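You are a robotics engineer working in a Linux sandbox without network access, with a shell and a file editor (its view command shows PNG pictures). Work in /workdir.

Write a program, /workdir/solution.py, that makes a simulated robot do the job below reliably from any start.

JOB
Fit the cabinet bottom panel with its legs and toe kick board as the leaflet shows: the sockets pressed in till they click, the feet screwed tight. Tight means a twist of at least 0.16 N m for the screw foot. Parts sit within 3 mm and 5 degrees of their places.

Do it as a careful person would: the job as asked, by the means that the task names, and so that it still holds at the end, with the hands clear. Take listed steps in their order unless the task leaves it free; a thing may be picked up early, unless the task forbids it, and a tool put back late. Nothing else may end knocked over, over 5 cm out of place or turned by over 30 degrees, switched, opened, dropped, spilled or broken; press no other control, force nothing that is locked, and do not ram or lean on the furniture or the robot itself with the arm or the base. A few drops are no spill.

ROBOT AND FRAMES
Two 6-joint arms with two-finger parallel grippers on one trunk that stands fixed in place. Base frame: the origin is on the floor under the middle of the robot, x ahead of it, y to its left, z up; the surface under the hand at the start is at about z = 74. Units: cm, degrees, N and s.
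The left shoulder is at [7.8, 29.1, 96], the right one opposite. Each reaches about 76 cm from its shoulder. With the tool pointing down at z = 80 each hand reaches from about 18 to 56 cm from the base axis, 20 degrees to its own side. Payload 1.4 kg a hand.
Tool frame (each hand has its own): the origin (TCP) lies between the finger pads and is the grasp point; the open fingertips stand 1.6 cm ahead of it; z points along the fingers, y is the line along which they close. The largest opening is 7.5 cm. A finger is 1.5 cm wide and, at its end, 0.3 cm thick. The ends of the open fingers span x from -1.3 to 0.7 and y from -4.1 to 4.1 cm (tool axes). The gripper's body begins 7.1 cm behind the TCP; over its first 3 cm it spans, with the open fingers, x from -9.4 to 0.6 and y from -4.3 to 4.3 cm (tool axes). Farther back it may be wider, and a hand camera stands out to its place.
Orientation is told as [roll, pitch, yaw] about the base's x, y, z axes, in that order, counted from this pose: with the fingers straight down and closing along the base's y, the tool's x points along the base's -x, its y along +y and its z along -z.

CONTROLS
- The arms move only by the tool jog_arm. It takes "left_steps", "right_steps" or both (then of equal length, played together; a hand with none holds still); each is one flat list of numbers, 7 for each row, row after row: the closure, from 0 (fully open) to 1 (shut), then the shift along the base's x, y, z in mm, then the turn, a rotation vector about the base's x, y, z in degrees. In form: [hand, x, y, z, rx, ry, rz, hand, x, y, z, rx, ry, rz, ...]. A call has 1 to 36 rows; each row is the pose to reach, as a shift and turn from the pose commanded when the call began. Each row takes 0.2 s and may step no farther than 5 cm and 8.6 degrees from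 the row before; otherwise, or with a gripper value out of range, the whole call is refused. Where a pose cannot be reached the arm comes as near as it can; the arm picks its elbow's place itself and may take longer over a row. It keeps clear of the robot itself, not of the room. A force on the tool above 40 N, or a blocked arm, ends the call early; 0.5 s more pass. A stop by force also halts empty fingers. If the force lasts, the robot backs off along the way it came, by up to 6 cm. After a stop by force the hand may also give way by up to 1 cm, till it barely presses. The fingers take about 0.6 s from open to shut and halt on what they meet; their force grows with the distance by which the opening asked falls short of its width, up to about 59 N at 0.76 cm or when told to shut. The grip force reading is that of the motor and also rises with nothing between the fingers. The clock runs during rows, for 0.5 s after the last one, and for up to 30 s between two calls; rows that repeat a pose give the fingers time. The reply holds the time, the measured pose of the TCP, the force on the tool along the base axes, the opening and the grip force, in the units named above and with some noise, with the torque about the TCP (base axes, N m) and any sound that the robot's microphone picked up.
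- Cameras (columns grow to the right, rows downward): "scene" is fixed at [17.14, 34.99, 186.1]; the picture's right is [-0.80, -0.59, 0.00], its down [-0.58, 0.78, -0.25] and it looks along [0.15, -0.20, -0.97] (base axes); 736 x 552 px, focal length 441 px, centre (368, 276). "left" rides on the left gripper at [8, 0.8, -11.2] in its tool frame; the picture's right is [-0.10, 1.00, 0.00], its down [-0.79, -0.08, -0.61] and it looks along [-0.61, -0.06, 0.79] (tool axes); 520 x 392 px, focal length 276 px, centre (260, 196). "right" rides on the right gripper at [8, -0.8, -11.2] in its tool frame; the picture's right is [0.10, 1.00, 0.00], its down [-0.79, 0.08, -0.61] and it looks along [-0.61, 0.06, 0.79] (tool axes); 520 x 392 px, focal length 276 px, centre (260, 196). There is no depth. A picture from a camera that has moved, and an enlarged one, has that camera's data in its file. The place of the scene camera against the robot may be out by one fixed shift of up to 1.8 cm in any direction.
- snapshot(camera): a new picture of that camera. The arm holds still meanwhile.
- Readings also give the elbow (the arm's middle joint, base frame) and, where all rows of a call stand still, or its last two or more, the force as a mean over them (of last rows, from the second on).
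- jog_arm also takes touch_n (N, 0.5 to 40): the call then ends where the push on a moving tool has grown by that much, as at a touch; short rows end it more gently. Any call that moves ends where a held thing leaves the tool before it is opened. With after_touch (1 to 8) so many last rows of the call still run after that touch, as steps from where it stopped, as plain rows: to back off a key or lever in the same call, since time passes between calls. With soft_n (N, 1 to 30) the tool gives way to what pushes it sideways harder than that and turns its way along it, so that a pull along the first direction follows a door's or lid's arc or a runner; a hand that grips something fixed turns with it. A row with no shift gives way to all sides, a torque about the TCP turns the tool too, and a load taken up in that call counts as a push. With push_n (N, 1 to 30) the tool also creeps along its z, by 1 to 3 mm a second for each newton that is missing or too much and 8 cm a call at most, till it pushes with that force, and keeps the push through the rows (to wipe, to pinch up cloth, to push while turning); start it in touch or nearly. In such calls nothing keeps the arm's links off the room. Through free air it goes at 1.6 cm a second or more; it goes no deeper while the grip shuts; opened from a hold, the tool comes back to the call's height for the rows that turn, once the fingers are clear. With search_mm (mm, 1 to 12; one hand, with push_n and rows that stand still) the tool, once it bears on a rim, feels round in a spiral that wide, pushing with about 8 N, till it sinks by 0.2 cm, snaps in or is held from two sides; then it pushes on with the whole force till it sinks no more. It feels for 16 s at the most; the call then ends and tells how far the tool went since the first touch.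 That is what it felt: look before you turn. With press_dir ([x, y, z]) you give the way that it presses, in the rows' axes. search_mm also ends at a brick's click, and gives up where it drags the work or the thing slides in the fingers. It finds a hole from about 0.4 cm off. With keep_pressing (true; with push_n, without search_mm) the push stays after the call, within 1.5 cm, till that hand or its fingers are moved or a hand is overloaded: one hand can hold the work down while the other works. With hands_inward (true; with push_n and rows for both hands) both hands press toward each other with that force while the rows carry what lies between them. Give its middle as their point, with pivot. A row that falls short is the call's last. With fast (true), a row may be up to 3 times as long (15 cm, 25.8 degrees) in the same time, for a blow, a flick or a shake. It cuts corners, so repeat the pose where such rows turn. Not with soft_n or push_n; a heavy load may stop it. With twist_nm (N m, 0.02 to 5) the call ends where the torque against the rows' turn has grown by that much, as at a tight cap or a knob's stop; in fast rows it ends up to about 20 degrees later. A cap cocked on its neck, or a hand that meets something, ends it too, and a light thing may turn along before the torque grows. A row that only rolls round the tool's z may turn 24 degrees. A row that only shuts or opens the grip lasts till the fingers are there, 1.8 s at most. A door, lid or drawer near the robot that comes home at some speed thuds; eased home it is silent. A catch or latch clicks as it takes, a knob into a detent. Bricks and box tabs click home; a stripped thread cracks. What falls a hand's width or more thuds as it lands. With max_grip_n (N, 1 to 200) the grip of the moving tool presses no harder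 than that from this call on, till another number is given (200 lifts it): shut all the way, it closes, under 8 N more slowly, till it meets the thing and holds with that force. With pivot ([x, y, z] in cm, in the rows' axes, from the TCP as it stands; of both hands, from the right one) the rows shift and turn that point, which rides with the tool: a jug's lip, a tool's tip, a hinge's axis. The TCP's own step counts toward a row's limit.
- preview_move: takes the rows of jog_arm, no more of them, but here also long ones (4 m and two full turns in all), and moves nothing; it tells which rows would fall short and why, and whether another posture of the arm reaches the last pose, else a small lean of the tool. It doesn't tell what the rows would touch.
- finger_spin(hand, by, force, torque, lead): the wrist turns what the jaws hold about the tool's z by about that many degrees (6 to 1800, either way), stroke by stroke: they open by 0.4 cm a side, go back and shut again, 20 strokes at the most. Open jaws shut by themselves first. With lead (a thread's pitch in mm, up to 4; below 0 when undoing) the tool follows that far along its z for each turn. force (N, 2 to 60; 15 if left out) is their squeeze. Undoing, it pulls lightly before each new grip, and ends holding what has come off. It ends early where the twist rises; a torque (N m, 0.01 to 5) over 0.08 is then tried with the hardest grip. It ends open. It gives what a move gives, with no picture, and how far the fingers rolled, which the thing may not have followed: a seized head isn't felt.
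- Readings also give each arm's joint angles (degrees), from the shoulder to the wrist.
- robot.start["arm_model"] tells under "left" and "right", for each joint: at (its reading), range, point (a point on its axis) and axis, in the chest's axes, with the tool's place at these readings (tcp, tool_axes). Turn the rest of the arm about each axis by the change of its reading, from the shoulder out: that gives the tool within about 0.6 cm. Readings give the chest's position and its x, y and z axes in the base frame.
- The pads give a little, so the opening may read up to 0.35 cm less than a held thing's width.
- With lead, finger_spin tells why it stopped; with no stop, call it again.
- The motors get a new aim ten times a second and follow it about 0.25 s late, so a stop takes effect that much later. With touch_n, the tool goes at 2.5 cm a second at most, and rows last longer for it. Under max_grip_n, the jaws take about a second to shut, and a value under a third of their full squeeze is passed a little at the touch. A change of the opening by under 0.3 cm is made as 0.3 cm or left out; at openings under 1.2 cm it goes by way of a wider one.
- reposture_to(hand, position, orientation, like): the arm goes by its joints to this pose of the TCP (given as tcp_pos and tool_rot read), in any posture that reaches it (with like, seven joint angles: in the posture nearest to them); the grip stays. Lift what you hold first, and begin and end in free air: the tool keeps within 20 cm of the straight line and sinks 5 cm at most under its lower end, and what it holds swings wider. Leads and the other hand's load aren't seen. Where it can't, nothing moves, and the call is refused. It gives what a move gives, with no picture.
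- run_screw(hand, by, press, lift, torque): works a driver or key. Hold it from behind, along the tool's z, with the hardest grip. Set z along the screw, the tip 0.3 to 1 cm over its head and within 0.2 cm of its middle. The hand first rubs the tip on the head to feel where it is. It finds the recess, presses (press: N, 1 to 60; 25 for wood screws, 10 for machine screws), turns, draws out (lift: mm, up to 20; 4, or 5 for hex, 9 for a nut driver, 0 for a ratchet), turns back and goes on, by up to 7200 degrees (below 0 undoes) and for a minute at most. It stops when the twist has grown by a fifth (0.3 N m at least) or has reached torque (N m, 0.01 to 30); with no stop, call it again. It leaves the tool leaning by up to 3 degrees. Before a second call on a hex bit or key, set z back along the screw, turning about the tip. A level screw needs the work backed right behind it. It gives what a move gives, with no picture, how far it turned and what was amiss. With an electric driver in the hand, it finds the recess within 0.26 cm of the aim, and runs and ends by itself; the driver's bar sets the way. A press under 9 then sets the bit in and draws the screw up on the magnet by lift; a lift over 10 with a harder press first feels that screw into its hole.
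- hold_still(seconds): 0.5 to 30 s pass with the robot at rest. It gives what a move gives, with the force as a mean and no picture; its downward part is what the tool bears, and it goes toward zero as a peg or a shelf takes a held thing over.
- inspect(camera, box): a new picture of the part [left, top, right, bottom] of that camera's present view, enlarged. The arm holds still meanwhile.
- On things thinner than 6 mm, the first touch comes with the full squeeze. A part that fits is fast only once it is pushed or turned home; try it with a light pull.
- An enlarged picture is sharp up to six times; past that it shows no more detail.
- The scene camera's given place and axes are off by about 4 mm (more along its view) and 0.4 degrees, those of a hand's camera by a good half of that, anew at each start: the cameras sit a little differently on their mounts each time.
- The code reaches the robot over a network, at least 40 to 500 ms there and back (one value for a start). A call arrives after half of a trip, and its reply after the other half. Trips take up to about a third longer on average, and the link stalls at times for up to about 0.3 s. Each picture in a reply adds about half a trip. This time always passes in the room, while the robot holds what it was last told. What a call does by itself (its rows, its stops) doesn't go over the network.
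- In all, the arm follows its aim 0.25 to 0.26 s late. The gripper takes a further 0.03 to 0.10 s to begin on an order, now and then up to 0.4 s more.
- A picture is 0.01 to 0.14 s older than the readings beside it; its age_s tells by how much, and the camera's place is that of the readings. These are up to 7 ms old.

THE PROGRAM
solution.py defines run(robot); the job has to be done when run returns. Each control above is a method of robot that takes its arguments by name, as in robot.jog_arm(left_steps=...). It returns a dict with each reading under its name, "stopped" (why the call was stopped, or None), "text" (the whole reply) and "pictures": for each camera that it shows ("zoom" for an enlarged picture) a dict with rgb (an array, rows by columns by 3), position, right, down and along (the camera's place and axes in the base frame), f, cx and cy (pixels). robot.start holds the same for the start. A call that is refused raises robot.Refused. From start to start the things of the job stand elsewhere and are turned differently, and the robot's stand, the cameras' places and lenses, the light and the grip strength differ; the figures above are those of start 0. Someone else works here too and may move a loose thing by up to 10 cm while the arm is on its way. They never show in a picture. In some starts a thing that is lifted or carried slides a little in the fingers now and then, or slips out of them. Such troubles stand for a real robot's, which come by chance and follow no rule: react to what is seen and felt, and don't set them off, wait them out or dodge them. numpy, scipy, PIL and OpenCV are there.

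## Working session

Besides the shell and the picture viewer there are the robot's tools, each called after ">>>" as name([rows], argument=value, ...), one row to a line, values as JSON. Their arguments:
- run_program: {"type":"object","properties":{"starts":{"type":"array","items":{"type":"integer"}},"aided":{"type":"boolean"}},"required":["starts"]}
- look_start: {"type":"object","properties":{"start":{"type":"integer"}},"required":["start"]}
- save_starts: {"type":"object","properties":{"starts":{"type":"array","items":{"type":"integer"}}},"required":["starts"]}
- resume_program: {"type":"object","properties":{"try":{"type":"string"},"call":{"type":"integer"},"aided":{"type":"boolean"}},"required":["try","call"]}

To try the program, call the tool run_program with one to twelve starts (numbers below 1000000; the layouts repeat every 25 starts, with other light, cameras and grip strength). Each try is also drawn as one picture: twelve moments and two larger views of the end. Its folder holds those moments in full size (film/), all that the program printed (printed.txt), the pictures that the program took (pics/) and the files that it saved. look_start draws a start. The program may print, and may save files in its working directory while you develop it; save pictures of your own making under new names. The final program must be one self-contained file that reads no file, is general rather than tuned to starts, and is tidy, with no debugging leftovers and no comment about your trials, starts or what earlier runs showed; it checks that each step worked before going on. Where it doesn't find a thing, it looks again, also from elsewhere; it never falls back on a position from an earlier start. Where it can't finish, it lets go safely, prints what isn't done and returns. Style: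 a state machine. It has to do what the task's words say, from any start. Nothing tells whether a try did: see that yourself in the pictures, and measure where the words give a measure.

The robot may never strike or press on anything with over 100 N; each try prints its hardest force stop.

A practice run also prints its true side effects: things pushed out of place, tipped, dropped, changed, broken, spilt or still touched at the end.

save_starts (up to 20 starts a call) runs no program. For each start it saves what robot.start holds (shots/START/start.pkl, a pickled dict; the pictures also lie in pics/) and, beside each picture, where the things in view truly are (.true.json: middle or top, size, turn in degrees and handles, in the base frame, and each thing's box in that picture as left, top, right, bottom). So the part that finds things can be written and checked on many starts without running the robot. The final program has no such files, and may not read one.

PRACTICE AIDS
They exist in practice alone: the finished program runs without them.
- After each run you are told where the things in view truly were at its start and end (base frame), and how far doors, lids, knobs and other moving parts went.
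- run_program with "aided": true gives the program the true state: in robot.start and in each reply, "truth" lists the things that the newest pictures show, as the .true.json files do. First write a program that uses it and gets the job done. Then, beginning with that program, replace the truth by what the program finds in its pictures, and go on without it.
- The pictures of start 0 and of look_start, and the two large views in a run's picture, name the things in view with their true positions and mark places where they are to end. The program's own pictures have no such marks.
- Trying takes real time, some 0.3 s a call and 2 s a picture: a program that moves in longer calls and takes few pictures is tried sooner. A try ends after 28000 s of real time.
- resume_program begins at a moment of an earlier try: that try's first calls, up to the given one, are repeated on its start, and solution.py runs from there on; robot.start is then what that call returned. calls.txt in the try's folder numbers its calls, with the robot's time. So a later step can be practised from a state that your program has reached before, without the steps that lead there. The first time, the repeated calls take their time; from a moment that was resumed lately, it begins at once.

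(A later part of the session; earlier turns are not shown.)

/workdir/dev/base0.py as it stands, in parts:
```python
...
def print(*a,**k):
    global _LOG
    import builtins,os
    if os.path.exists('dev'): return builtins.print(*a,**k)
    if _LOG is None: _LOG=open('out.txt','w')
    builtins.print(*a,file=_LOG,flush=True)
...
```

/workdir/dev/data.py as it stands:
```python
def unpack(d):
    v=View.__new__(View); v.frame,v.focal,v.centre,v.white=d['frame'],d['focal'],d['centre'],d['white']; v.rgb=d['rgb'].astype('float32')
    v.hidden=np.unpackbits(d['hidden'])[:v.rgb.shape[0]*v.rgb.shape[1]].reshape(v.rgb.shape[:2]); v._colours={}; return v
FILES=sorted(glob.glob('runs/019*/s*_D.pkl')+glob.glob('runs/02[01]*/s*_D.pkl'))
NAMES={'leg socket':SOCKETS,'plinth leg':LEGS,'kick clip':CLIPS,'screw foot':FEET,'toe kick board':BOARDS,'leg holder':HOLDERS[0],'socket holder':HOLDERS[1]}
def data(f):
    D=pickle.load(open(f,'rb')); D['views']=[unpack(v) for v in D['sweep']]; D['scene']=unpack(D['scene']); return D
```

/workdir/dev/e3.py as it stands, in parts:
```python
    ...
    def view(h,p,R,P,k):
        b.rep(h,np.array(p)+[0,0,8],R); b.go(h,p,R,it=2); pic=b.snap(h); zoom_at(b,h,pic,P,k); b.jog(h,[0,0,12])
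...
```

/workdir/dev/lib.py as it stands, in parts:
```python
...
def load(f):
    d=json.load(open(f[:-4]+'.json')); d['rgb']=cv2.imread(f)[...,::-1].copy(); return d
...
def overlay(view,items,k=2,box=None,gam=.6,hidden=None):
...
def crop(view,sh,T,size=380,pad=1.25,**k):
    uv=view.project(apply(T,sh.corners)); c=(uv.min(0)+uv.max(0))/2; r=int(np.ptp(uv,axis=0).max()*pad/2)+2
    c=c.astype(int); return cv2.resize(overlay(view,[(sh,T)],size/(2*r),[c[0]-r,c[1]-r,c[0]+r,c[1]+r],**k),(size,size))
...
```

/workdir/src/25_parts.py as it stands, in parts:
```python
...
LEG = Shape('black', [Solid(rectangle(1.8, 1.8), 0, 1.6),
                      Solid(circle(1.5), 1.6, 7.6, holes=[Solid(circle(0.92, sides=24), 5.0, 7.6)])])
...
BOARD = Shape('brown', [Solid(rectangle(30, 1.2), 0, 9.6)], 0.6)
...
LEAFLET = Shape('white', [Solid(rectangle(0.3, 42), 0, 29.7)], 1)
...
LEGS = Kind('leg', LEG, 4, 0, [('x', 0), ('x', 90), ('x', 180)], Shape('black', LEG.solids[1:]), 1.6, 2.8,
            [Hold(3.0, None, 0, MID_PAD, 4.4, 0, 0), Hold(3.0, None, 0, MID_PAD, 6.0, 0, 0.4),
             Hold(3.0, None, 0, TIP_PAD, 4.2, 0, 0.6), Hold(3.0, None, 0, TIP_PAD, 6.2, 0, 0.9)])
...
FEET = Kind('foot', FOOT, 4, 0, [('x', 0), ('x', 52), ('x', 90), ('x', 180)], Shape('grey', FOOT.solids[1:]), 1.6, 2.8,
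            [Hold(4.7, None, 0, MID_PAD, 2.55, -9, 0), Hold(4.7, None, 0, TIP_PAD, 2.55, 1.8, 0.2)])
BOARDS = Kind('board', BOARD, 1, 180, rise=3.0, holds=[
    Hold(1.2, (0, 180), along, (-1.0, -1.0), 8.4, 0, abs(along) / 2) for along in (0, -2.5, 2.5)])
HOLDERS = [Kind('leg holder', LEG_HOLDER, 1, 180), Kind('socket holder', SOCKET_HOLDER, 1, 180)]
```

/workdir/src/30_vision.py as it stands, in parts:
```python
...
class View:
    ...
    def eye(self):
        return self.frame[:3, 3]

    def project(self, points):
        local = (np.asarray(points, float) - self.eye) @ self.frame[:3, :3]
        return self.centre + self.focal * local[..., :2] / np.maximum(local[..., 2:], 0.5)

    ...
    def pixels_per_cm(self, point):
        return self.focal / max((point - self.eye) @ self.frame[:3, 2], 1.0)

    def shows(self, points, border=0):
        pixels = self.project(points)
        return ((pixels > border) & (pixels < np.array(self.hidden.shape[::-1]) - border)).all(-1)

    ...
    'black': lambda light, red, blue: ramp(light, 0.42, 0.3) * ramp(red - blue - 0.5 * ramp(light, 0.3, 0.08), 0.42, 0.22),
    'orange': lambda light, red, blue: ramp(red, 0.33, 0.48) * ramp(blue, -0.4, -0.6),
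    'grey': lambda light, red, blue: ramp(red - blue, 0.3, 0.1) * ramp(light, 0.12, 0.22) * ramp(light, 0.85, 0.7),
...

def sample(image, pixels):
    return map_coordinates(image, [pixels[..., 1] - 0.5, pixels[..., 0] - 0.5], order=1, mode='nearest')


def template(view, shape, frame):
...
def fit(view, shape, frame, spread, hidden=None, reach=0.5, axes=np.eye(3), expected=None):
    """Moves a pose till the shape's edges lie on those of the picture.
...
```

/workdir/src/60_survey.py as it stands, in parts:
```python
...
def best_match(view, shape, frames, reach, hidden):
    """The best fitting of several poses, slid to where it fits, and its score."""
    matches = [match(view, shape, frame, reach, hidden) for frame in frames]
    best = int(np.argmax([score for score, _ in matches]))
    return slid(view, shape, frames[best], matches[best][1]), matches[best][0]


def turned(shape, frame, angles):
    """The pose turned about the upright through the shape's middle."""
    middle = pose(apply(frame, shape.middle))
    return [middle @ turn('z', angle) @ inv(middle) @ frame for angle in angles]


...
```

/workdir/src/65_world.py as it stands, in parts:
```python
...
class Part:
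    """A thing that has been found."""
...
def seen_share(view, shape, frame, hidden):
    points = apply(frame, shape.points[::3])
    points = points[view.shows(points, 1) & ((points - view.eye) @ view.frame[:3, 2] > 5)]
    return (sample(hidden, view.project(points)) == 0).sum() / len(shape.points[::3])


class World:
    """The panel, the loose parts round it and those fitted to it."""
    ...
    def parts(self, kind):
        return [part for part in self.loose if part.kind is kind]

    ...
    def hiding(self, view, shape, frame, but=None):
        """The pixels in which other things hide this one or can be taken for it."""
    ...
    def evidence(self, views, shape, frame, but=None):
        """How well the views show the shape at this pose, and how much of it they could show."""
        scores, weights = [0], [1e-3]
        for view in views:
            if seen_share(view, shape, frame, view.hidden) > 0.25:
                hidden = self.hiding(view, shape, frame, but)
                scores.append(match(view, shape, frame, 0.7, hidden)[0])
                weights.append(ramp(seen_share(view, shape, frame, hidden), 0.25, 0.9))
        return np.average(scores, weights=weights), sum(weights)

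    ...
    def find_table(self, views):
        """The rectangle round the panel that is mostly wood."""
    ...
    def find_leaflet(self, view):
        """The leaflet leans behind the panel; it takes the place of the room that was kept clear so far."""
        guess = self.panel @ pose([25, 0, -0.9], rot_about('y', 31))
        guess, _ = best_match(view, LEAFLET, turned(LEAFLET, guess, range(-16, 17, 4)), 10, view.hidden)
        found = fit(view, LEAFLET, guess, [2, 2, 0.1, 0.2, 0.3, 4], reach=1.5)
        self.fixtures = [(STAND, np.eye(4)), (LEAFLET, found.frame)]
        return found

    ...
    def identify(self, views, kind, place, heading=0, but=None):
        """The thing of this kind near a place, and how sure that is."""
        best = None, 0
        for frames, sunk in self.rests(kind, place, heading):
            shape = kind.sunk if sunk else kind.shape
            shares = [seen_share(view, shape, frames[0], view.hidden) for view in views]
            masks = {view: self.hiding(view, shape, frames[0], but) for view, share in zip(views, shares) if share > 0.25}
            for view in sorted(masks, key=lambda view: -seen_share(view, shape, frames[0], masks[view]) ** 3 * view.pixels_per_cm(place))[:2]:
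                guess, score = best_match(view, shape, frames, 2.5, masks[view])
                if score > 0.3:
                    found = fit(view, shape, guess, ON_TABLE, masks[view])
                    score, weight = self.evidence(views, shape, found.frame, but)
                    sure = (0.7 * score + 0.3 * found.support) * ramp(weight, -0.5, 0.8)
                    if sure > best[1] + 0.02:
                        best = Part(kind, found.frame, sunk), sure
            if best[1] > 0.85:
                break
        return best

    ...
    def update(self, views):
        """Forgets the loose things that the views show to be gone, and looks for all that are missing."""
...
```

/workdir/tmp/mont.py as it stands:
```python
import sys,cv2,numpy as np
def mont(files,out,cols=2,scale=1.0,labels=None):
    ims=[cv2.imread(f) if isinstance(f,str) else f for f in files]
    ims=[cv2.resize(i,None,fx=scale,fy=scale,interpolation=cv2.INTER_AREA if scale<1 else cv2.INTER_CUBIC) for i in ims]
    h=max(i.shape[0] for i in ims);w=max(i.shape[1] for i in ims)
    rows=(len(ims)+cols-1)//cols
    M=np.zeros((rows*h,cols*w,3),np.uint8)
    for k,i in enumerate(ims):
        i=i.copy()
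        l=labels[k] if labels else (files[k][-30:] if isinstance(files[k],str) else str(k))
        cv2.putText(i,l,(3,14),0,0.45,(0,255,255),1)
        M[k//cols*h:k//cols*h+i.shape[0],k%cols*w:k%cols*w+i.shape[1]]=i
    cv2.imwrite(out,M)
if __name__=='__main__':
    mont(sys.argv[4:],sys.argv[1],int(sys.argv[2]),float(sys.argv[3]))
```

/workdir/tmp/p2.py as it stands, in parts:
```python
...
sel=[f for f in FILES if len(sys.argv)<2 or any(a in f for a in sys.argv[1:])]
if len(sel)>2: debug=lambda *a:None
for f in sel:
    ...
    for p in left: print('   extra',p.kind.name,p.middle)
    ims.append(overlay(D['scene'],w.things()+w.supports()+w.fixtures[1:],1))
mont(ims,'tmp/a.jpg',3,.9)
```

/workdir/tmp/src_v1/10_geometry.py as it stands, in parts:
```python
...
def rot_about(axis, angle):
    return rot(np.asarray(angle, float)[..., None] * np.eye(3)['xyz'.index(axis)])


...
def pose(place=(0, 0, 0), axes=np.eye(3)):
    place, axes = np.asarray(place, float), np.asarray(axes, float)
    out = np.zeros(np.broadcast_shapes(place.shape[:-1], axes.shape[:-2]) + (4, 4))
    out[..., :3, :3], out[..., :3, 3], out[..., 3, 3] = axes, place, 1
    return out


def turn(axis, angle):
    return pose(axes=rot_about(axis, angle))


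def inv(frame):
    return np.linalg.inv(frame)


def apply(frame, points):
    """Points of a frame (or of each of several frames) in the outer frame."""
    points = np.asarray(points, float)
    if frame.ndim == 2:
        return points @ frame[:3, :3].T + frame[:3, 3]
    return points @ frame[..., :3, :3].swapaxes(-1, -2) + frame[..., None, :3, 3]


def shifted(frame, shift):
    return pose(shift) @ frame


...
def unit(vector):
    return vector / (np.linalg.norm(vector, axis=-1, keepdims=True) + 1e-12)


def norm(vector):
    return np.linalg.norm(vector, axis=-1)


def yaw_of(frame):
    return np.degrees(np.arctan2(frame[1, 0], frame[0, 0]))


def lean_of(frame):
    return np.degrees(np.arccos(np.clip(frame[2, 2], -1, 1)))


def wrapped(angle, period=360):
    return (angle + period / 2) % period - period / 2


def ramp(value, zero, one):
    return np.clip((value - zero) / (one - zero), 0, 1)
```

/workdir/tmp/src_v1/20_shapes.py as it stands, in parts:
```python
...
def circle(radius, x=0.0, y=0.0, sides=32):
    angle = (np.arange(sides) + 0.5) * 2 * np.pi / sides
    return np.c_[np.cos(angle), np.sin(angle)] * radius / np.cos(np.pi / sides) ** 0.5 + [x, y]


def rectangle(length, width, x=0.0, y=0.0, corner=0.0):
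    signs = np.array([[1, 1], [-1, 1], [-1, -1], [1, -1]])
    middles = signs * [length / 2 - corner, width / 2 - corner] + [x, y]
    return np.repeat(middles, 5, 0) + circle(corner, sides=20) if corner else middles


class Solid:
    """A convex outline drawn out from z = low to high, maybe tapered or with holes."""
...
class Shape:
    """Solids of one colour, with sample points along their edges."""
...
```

View /workdir/tmp/a.jpg

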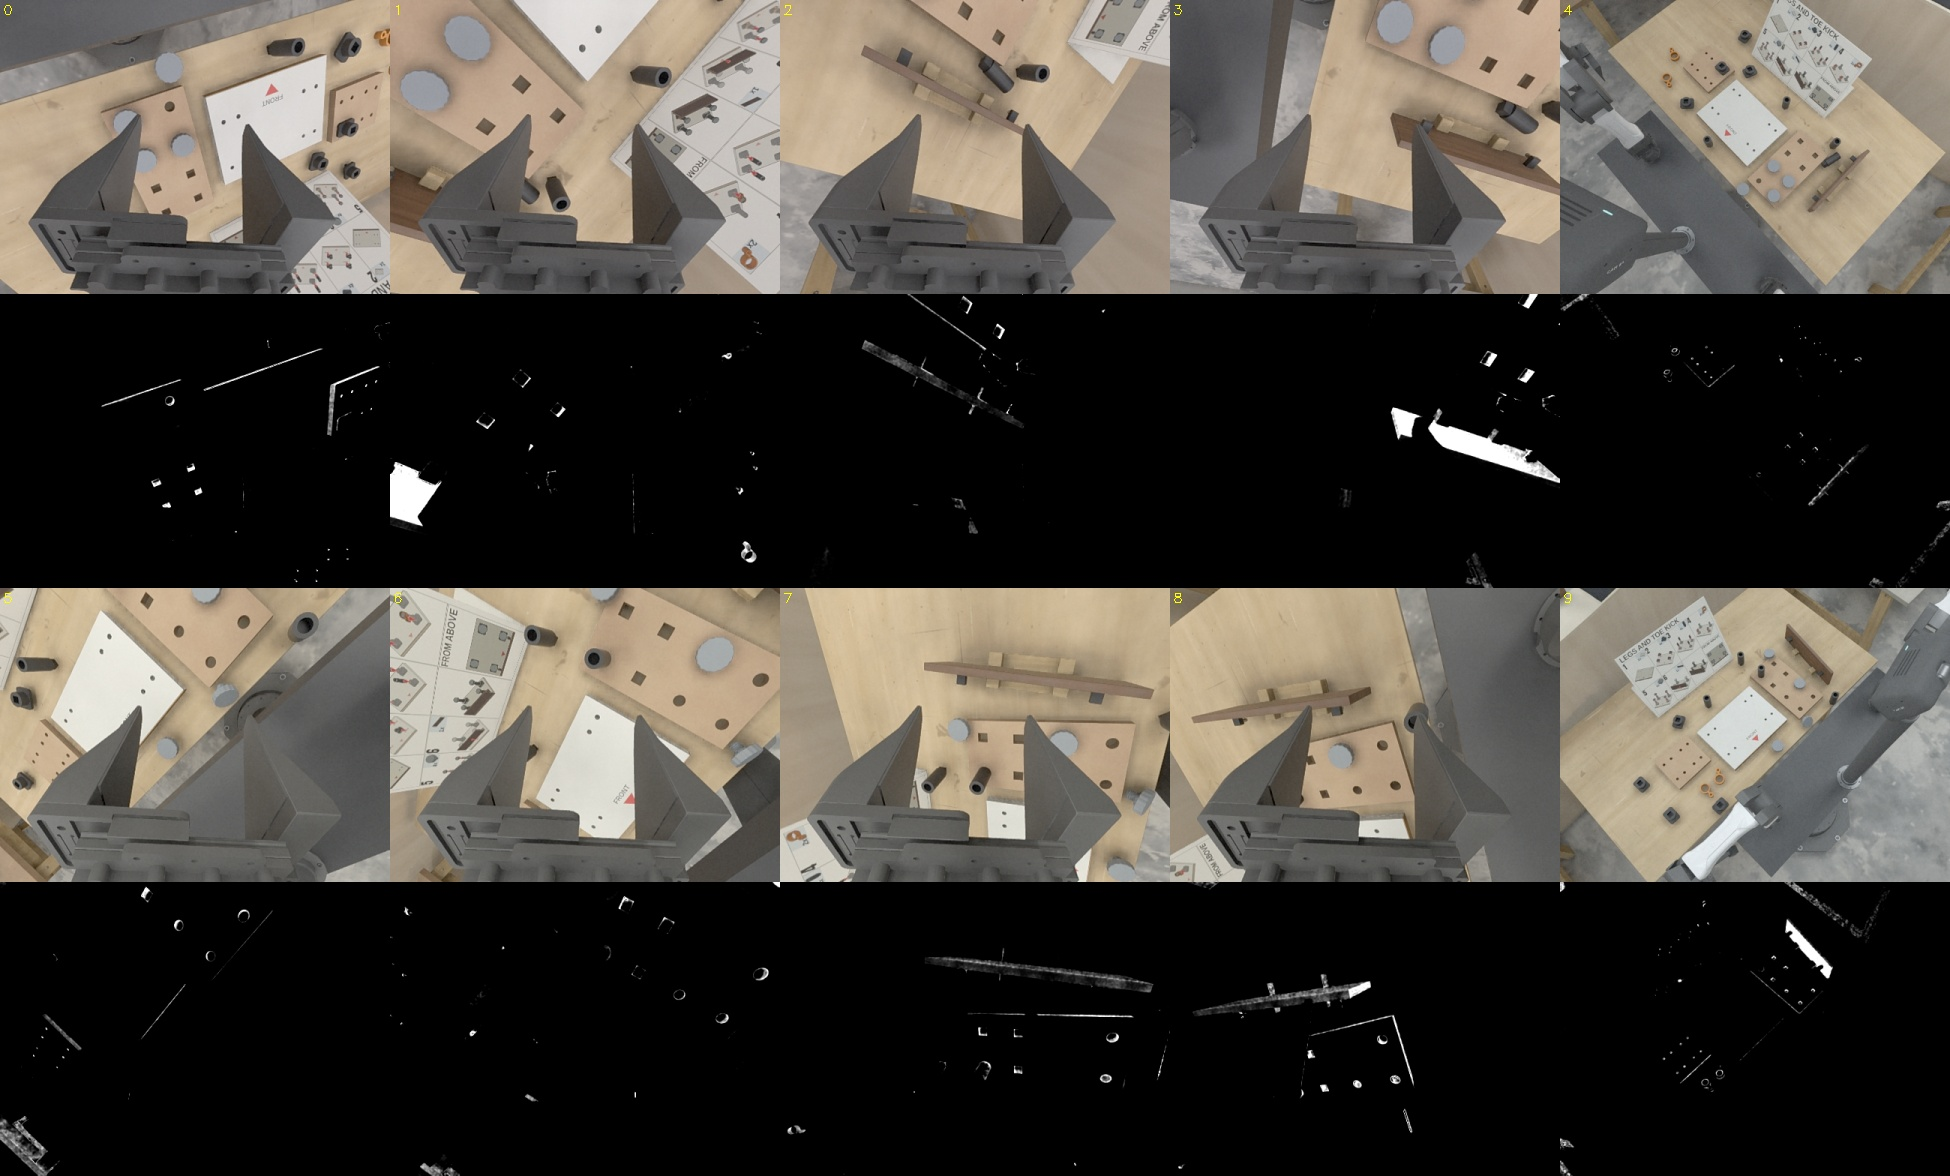

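```bash
cd /workdir && cat > tmp/p4.py <<'EOF'
exec(open('dev/lib.py').read()); exec(open('dev/data.py').read())
def feats(v,P):
    P=P[v.shows(P,3)]; px=v.project(P); px=px[sample(v.hidden,px)==0]
    if len(px)<3: return None
    sm=(cv2.GaussianBlur(v.rgb,(0,0),.8)+3)/(v.white+3); c=np.stack([sample(sm[...,k],px) for k in range(3)],-1); c=np.median(c,0); l=np.log(c)
    return c.mean(),l[0]-l[1],l[2]-l[1]
R={}
for f in FILES:
    D=data(f)
    for i,v in enumerate(D['views']+[D['scene']]):
        for t in D['truth']:
            k=NAMES.get(t['name']); c=np.array(t['centre'])+D['off']
            if k is BOARDS:
                F=pose(c,rot_about('z',t['yaw']))@pose([0,-1.05,-4.8]); 
                if seen_share(v,BOARD,F,v.hidden)<.3: continue
                F=fit(v,BOARD,F,[.5,.5,.1,.3,.3,1]).frame
                xs=np.linspace(-13,13,14)
                R.setdefault('top',[]).append(feats(v,apply(F,np.c_[xs,0*xs,9.6+0*xs])))
                e=apply(inv(F),v.eye)
                if abs(e[1])>4: R.setdefault('side',[]).append(feats(v,apply(F,np.c_[xs,0*xs+.6*np.sign(e[1]),6.5+0*xs])))
                R.setdefault('wood',[]).append(feats(v,apply(F,np.c_[xs,0*xs+2.5*np.sign(e[1]),0*xs])))
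            elif k in HOLDERS:
                R.setdefault('pink',[]).append(feats(v,c+np.c_[np.linspace(-6,6,9),np.zeros(9),np.full(9,.9)]))
            elif k is FEET and t['tilt']==0: R.setdefault('grey',[]).append(feats(v,c+np.c_[np.linspace(-.6,.6,9),np.zeros(9),np.full(9,1.6)]))
        R.setdefault('wood',[]).append(feats(v,D['panel'][:3,3]+np.c_[np.linspace(-16,16,9),np.full(9,50),np.full(9,-1.8)]))
im=np.full((700,1500,3),255,'uint8'); cols=dict(top=(0,0,255),side=(0,0,100),wood=(0,180,0),pink=(255,0,255),grey=(255,0,0))
for n,L in R.items():
    L=np.array([x for x in L if x]); print(n,len(L),np.percentile(np.c_[L,L[:,1]+.6*L[:,2]],[3,25,50,75,97],axis=0).T.round(2).tolist())
    for l,r,b in L:
        cv2.circle(im,(int(200+r*800),int(150-b*800)),3,cols[n],-1); cv2.circle(im,(int(1000+(r+.6*b)*1200),int(690-l*650)),3,cols[n],-1)
cv2.imwrite('tmp/a.jpg',im)
EOF
python tmp/p4.py
```

```text
grey 92 [[0.55, 0.6, 0.63, 0.66, 0.7], [-0.06, -0.06, -0.06, -0.05, -0.05], [0.07, 0.07, 0.08, 0.08, 0.08], [-0.02, -0.01, -0.01, -0.01, 0.0]]
pink 70 [[0.58, 0.63, 0.65, 0.69, 0.76], [0.2, 0.21, 0.21, 0.22, 0.23], [-0.25, -0.24, -0.23, -0.23, -0.22], [0.06, 0.07, 0.07, 0.08, 0.09]]
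wood 50 [[0.37, 0.43, 0.6, 0.73, 0.8], [0.15, 0.16, 0.17, 0.19, 0.2], [-0.33, -0.29, -0.27, -0.26, -0.24], [-0.01, -0.0, 0.01, 0.01, 0.03]]
top 24 [[0.34, 0.38, 0.39, 0.41, 0.46], [0.23, 0.24, 0.24, 0.25, 0.26], [-0.18, -0.16, -0.15, -0.14, -0.13], [0.14, 0.15, 0.15, 0.16, 0.17]]
side 21 [[0.19, 0.2, 0.21, 0.25, 0.3], [0.28, 0.33, 0.36, 0.38, 0.41], [-0.44, -0.4, -0.38, -0.32, -0.27], [0.1, 0.13, 0.14, 0.15, 0.16]]
```

View /workdir/tmp/a.jpg

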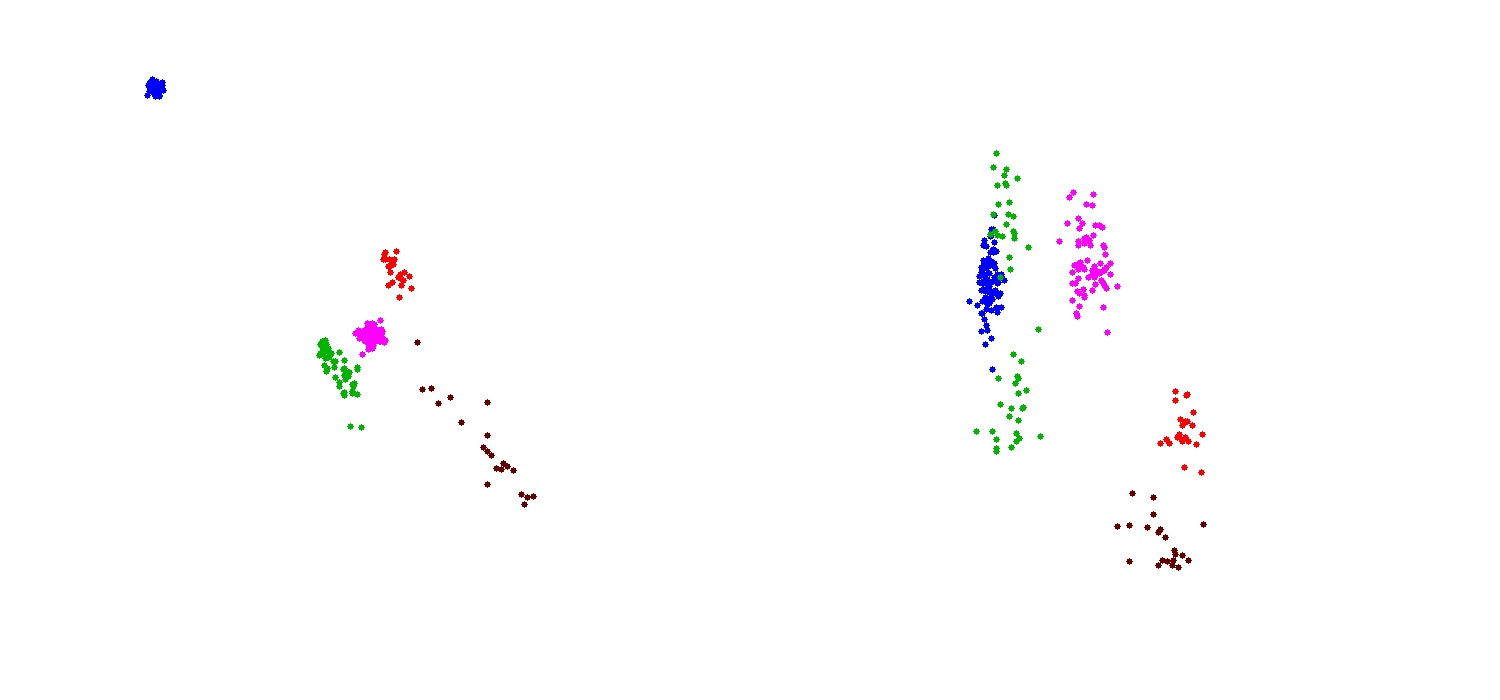

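```bash
cd /workdir && python - <<'EOF'
s=open('src/30_vision.py').read()
a=s.index("    'orange': lambda"); b=s.index("}\n\n\ndef sample")
s=s[:a]+"""    'orange': lambda light, red, blue: ramp(red - blue + 0.8 * light, 1.08, 1.4) * ramp(red, 0.22, 0.32),
    'grey': lambda light, red, blue: ramp(red - blue, 0.3, 0.1) * ramp(light, 0.12, 0.22) * ramp(light, 0.85, 0.72),
    'brown': lambda light, red, blue: ramp(red + 0.6 * blue, 0.04, 0.1) * ramp(light, 0.58, 0.47) * ramp(red, 0.13, 0.2) * ramp(blue, -0.8, -0.6),
    'wood': lambda light, red, blue: ramp(blue, -0.13, -0.21) * ramp(light, 0.25, 0.35),
    'pink': lambda light, red, blue: ramp(red + 0.6 * blue, 0.025, 0.06) * ramp(light, 0.42, 0.52) * ramp(red, 0.4, 0.3),
"""+s[b:]
open('src/30_vision.py','w').write(s)
s=open('src/65_world.py').read()
s=s.replace("""        found = fit(view, LEAFLET, guess, [2, 2, 0.1, 0.2, 0.3, 4], reach=1.5)
""","""        found = max((fit(view, LEAFLET, frame, [2, 2, 0.1, 0.2, 0.3, 4], reach=1.5) for back in (0, 1.5, 3)
                     for frame in turned(LEAFLET, guess @ pose([0, 0, back]) , (-6, 0, 6))), key=lambda result: result.support)
""".replace("guess @ pose([0, 0, back]) ","shifted(guess, [back, 0, 0])"))
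s=s.replace("weights.append(ramp(seen_share(view, shape, frame, hidden), 0.25, 0.9))","weights.append(ramp(seen_share(view, shape, frame, hidden), 0.25, 0.9) * ramp(view.pixels_per_cm(frame[:3, 3]), 0, 7))")
s=s.replace("sure = (0.7 * score + 0.3 * found.support) * ramp(weight, -0.5, 0.8)","sure = (0.7 * score + 0.3 * found.support) * ramp(weight, -1, 0.6) - 0.04 * (lean_of(found.frame) > 10)")
open('src/65_world.py','w').write(s)
EOF
sed -i 's/if len(sel)>2: debug=lambda \*a:None/LOG=[]\nif len(sel)>2: debug=lambda *a:LOG.append(a)/; s/^    ims.append/    print("   sure",[a[1][:4]+":"+a[3][:4] for a in LOG if a[0]=="   cand" and float(a[3][:4])<.7]); LOG.clear()\n    ims.append/' tmp/p2.py; python tmp/p2.py
```

```text
019_start53 13.0s leaflet [ 1.12  3.68  0.13 -0.    0.32  1.03] 1.00 0.76
   off leg [ 0.03 -0.21 -0.4 ] dyaw -0.0 lean 90/79 False
   sure ['leg :0.52', 'leg :0.45', 'leg :0.38', 'sock:0.67', 'foot:0.47', 'foot:0.44', 'foot:0.40', 'foot:0.38', 'foot:0.35', 'foot:0.30', 'sock:0.49', 'sock:0.48', 'leg:0.47', 'sock:0.47', 'leg:0.46', 'leg:0.43', 'sock:0.42', 'leg:0.41', 'leg:0.38', 'leg:0.35', 'leg:0.30']
020_start37 16.4s leaflet [-1.29  1.2   0.04 -0.07  0.23 -4.17] 0.99 0.74
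   off board [-0.38  0.13 -0.66] dyaw -0.1 lean 0/0 False
   sure ['leg :0.43', 'leg :0.40', 'leg :0.39', 'sock:0.58', 'foot:0.43', 'foot:0.42', 'foot:0.41', 'foot:0.40', 'foot:0.40', 'foot:0.38', 'leg:0.65', 'sock:0.51', 'sock:0.49', 'sock:0.47', 'leg:0.46', 'leg:0.45', 'leg:0.44', 'leg:0.43', 'sock:0.43', 'leg:0.43', 'leg:0.42', 'leg:0.41', 'sock:0.39', 'leg:0.39', 'leg:0.39', 'sock:0.37', 'leg:0.37']
020_start39 17.2s leaflet [-0.18 -1.13  0.07 -0.09  0.13  1.71] 0.81 0.58
   off socket holder [ 0.21  0.92 -0.03] dyaw 0.3 lean 0/0 False
   sure ['leg :0.49', 'leg :0.46', 'leg :0.44', 'sock:0.63', 'foot:0.43', 'foot:0.40', 'foot:0.39', 'foot:0.39', 'foot:0.38', 'foot:0.26', 'sock:0.56', 'sock:0.53', 'leg:0.48', 'leg:0.47', 'sock:0.47', 'leg:0.43', 'sock:0.42', 'leg:0.42', 'sock:0.42', 'leg:0.41', 'leg:0.33', 'sock:0.33', 'sock:0.30', 'leg:0.29', 'leg:0.26', 'leg:0.22', 'leg:0.16']
020_start42 17.5s leaflet [ 1.94  0.79  0.1  -0.09  0.07 -2.03] 0.83 0.63
   off foot [ 0.19 -0.29 -0.1 ] dyaw -0.0 lean 0/7 False
   sure ['leg :0.58', 'leg :0.47', 'leg :0.45', 'foot:0.47', 'foot:0.40', 'foot:0.40', 'foot:0.39', 'foot:0.36', 'foot:0.35', 'leg:0.56', 'leg:0.52', 'sock:0.45', 'sock:0.44', 'leg:0.40', 'leg:0.40', 'leg:0.39', 'sock:0.39', 'leg:0.38', 'leg:0.38', 'sock:0.37', 'sock:0.37', 'sock:0.37', 'leg:0.37', 'sock:0.36', 'sock:0.34', 'sock:0.16']
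020_start50 18.0s leaflet [ 0.05 -3.71  0.02 -0.05 -0.09 -5.52] 1.00 0.63
   off clip [-0.31  0.09  0.07] dyaw -5.4 lean 0/0 False
   sure ['leg :0.49', 'leg :0.47', 'leg :0.42', 'sock:0.63', 'foot:0.51', 'foot:0.47', 'foot:0.44', 'foot:0.40', 'foot:0.39', 'foot:0.23', 'leg:0.66', 'sock:0.57', 'sock:0.54', 'sock:0.54', 'leg:0.49', 'leg:0.47', 'leg:0.45', 'sock:0.44', 'sock:0.44', 'leg:0.42', 'leg:0.41', 'sock:0.40', 'leg:0.40', 'leg:0.39', 'sock:0.38', 'leg:0.35', 'sock:0.33', 'sock:0.27', 'sock:0.24']
020_start55 16.9s leaflet [-1.29  0.63  0.03  0.01 -0.18  0.71] 1.00 0.69
   off board [ 0.04 -0.38 -0.59] dyaw -0.4 lean 0/0 False
   sure ['leg :0.39', 'sock:0.58', 'foot:0.42', 'foot:0.40', 'foot:0.39', 'foot:0.38', 'foot:0.14', 'leg:0.66', 'leg:0.58', 'leg:0.56', 'leg:0.49', 'sock:0.49', 'leg:0.48', 'leg:0.47', 'leg:0.47', 'sock:0.43', 'sock:0.41', 'leg:0.40', 'sock:0.39', 'sock:0.34', 'leg:0.25']
020_start56 17.4s leaflet [ 0.09 -3.13  0.05  0.05 -0.1  -0.31] 1.00 0.70
   off leg [-0.81 -0.59 -0.02] dyaw -0.0 lean 1/0 True
   off board [-0.95  0.04 -0.32] dyaw 1.2 lean 0/0 False
   off foot [-1.   -0.5   0.02] dyaw 0.0 lean 0/0 False
   off foot [-0.72 -0.65 -0.11] dyaw -0.0 lean 0/0 False
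   sure ['boar:0.61', 'boar:0.17', 'leg :0.53', 'leg :0.46', 'leg :0.42', 'clip:0.68', 'foot:0.46', 'foot:0.42', 'foot:0.40', 'foot:0.38', 'foot:0.32', 'foot:0.30', 'leg:0.56', 'leg:0.48', 'sock:0.48', 'leg:0.48', 'sock:0.47', 'leg:0.47', 'leg:0.44', 'leg:0.41', 'sock:0.40', 'sock:0.38', 'sock:0.36', 'leg:0.29', 'leg:0.18']
020_start57 19.7s leaflet [ 0.09  1.56  0.02 -0.06 -0.08  4.16] 1.00 0.75
   off foot [-0.36 -0.01 -0.16] dyaw -0.0 lean 0/6 False
   sure ['leg :0.54', 'leg :0.47', 'leg :0.45', 'foot:0.51', 'foot:0.42', 'foot:0.42', 'foot:0.39', 'foot:0.35', 'foot:0.31', 'sock:0.67', 'sock:0.54', 'leg:0.53', 'leg:0.51', 'sock:0.50', 'leg:0.47', 'leg:0.47', 'leg:0.46', 'sock:0.45', 'leg:0.43', 'leg:0.43', 'sock:0.43', 'leg:0.42', 'sock:0.41', 'sock:0.40', 'sock:0.40', 'leg:0.39', 'leg:0.38']
```

```bash
cd /workdir && cat > tmp/p5.py <<'EOF'
exec(open('dev/lib.py').read()); exec(open('dev/data.py').read())
ims=[];rng=np.random.default_rng(0)
TENON=Shape('black',LEG.solids,0.1)
for f in FILES:
    D=data(f); w=World(D['panel']); V=D['views']+[D['scene']]
    c=f[:-4]+'_w.pkl'
    if not os.path.exists(c):
        debug=lambda *a:None
        w.find_table(V); w.find_leaflet(D['scene']); w.update(V); pickle.dump(([(p.kind.name,p.frame,p.sunk) for p in w.loose],w.fixtures[1][1],w.table),open(c,'wb'))
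    L,lf,w.table=pickle.load(open(c,'rb')); w.loose=[Part({k.name:k for k in NAMES.values()}[n],F,s) for n,F,s in L]; w.fixtures[1]=(LEAFLET,lf)
    for F,v,z in D['tenon']:
        v,z=unpack(v),unpack(z); p=min(w.parts(LEGS),key=lambda p:norm(p.middle-apply(F,LEG.middle)))
        if p.sunk: continue
        hid=w.hiding(z,LEG,p.frame,p)
        g,_=best_match(z,LEG,[p.frame],1.5,hid); g=fit(z,LEG,g,[1,1,.2,2,2,8] if lean_of(g)<45 else [1,1,.5,6,6,8],hid).frame
        rs=[fit(z,TENON,g@turn('z',a),[.2,.2,.2,1,1,20],hid,.25,g[:3,:3]) for a in range(0,90,15)]
        r=max(rs,key=lambda r:r.support)
        sd=np.sqrt(g[:3,2]@np.linalg.inv(r.information+1e-2*np.eye(6))[3:,3:]@g[:3,2])
        ang=np.degrees(np.arccos(unit(z.eye-F[:3,3])@F[:3,2]))
        ys=[wrapped(yaw_of(inv(F)@q.frame),90) for q in rs]
        print(f[5:16],'ang %.0f lean %.0f err %.1f sd %.1f'%(ang,lean_of(r.frame),wrapped(yaw_of(inv(F)@r.frame),90),sd),np.round(ys),np.array([q.support for q in rs]))
        ims.append(crop(z,Shape('black',[Solid(rectangle(3,3),-.3,3)]),r.frame,240,1.1)*0+cv2.resize(overlay(z,[(LEG,r.frame)],2,np.r_[z.project(apply(r.frame,[0,0,1.2]))-70,z.project(apply(r.frame,[0,0,1.2]))+70].astype(int),hidden=hid),(240,240)))
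mont(ims,'tmp/a.jpg',8,1)
EOF
python tmp/p5.py
```

```text
019_start53 ang 42 lean 0 err 0.2 sd 0.5 [  0.   0.  23.  43. -16.   0.] [0.75 0.75 0.64 0.62 0.61 0.75]
019_start53 ang 51 lean 0 err -1.1 sd 0.4 [ 19.  34.  40. -12.  -1.  -1.] [0.77 0.79 0.79 0.83 0.93 0.93]
019_start53 ang 75 lean 78 err -25.5 sd 0.5 [-26. -10.  24.  37. -35. -17.] [0.74 0.67 0.65 0.63 0.64 0.74]
019_start53 ang 85 lean 89 err 11.3 sd 0.3 [ 11.  14.  14. -18.   3.   8.] [0.8  0.78 0.79 0.73 0.79 0.79]
020_start37 ang 37 lean 1 err -0.3 sd 0.5 [ -0.  -0.  24.  41. -25.  -0.] [0.87 0.87 0.7  0.67 0.69 0.87]
020_start37 ang 59 lean 0 err -0.6 sd 0.5 [ -1.  -1.  40. -39. -36.  -1.] [0.91 0.91 0.8  0.83 0.81 0.9 ]
020_start37 ang 59 lean 0 err -1.0 sd 0.5 [ -1.  -1.  18. -40. -24.  -1.] [0.92 0.92 0.79 0.79 0.81 0.92]
020_start37 ang 126 lean 90 err -12.3 sd 0.4 [-12. -12. -35.  32.  10. -12.] [0.75 0.76 0.63 0.6  0.65 0.75]
020_start39 ang 42 lean 0 err -0.3 sd 0.5 [ -0.  -0.  27. -40. -29.  -0.] [0.88 0.88 0.83 0.83 0.82 0.88]
020_start39 ang 49 lean 1 err 0.1 sd 0.5 [-35. -19.   0.   0.  18.  38.] [0.75 0.73 0.87 0.87 0.77 0.79]
020_start39 ang 58 lean 0 err 0.1 sd 0.4 [  0.   0.  29. -42. -30.   0.] [0.94 0.94 0.76 0.77 0.77 0.94]
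020_start39 ang 69 lean 90 err 23.5 sd 1.7 [ 23.   1. -21.  34.  34.  34.] [0.76 0.69 0.64 0.75 0.75 0.75]
020_start42 ang 59 lean 0 err 0.6 sd 0.7 [  1.   1.  12. -40. -12.  -8.] [0.82 0.81 0.76 0.68 0.8  0.81]
020_start42 ang 43 lean 0 err 0.4 sd 0.5 [-20.   0.   0.   0.  23. -41.] [0.77 0.84 0.85 0.85 0.78 0.8 ]
020_start42 ang 58 lean 0 err 0.6 sd 0.6 [  1.   1.  23. -32. -32.   1.] [0.84 0.84 0.68 0.73 0.72 0.84]
020_start50 ang 40 lean 90 err -9.7 sd 0.3 [-10. -10. -22.  34.  23. -10.] [0.83 0.84 0.82 0.71 0.7  0.82]
020_start50 ang 50 lean 0 err -0.3 sd 0.5 [ -0.  -0.  29.  44. -33.  -0.] [0.94 0.94 0.8  0.82 0.78 0.92]
020_start50 ang 55 lean 0 err -0.3 sd 0.5 [ 18. -40. -29. -18.  -0.  -0.] [0.68 0.71 0.71 0.69 0.76 0.76]
020_start50 ang 59 lean 0 err -0.5 sd 0.7 [  0.   0.  24. -36. -26.  -1.] [0.93 0.93 0.77 0.82 0.85 0.93]
020_start55 ang 42 lean 0 err -4.7 sd 1.0 [ -5.   4.  17.  40. -38. -14.] [0.87 0.87 0.8  0.75 0.75 0.81]
020_start55 ang 59 lean 0 err -0.4 sd 0.5 [ -0.  -0.  25. -33. -26.  -1.] [0.89 0.88 0.71 0.81 0.81 0.88]
020_start55 ang 51 lean 0 err -0.9 sd 0.5 [ -1.  -1.  33.  44. -34. -10.] [0.92 0.92 0.82 0.85 0.84 0.82]
020_start55 ang 66 lean 0 err 1.7 sd 0.9 [  1.   2.   9.  20. -11.   1.] [0.68 0.68 0.68 0.63 0.58 0.68]
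020_start56 ang 58 lean 0 err 0.3 sd 0.5 [  0.   7.  41. -38.  -9.   0.] [0.95 0.89 0.83 0.82 0.83 0.95]
020_start56 ang 58 lean 1 err 0.0 sd 0.6 [  0.   0.  34.  36. -33.   0.] [0.88 0.88 0.77 0.78 0.71 0.88]
020_start56 ang 59 lean 1 err -2.9 sd 1.0 [ -0.  -0.  26. -37. -25.  -3.] [0.88 0.88 0.74 0.79 0.82 0.91]
020_start57 ang 113 lean 90 err -26.9 sd 0.6 [-26. -27. -27. -39.  25.  -8.] [0.79 0.8  0.8  0.71 0.66 0.64]
020_start57 ang 56 lean 0 err 1.1 sd 0.9 [23. 35. -6.  1.  1.  5.] [0.81 0.75 0.82 0.85 0.85 0.84]
020_start57 ang 124 lean 88 err 3.8 sd 0.8 [ 13.  13.  38. -17.  -6.   4.] [0.63 0.64 0.55 0.64 0.63 0.7 ]
020_start57 ang 61 lean 0 err 0.2 sd 0.4 [-37. -30.   0.   0.   0.  35.] [0.76 0.74 0.92 0.92 0.92 0.74]
```

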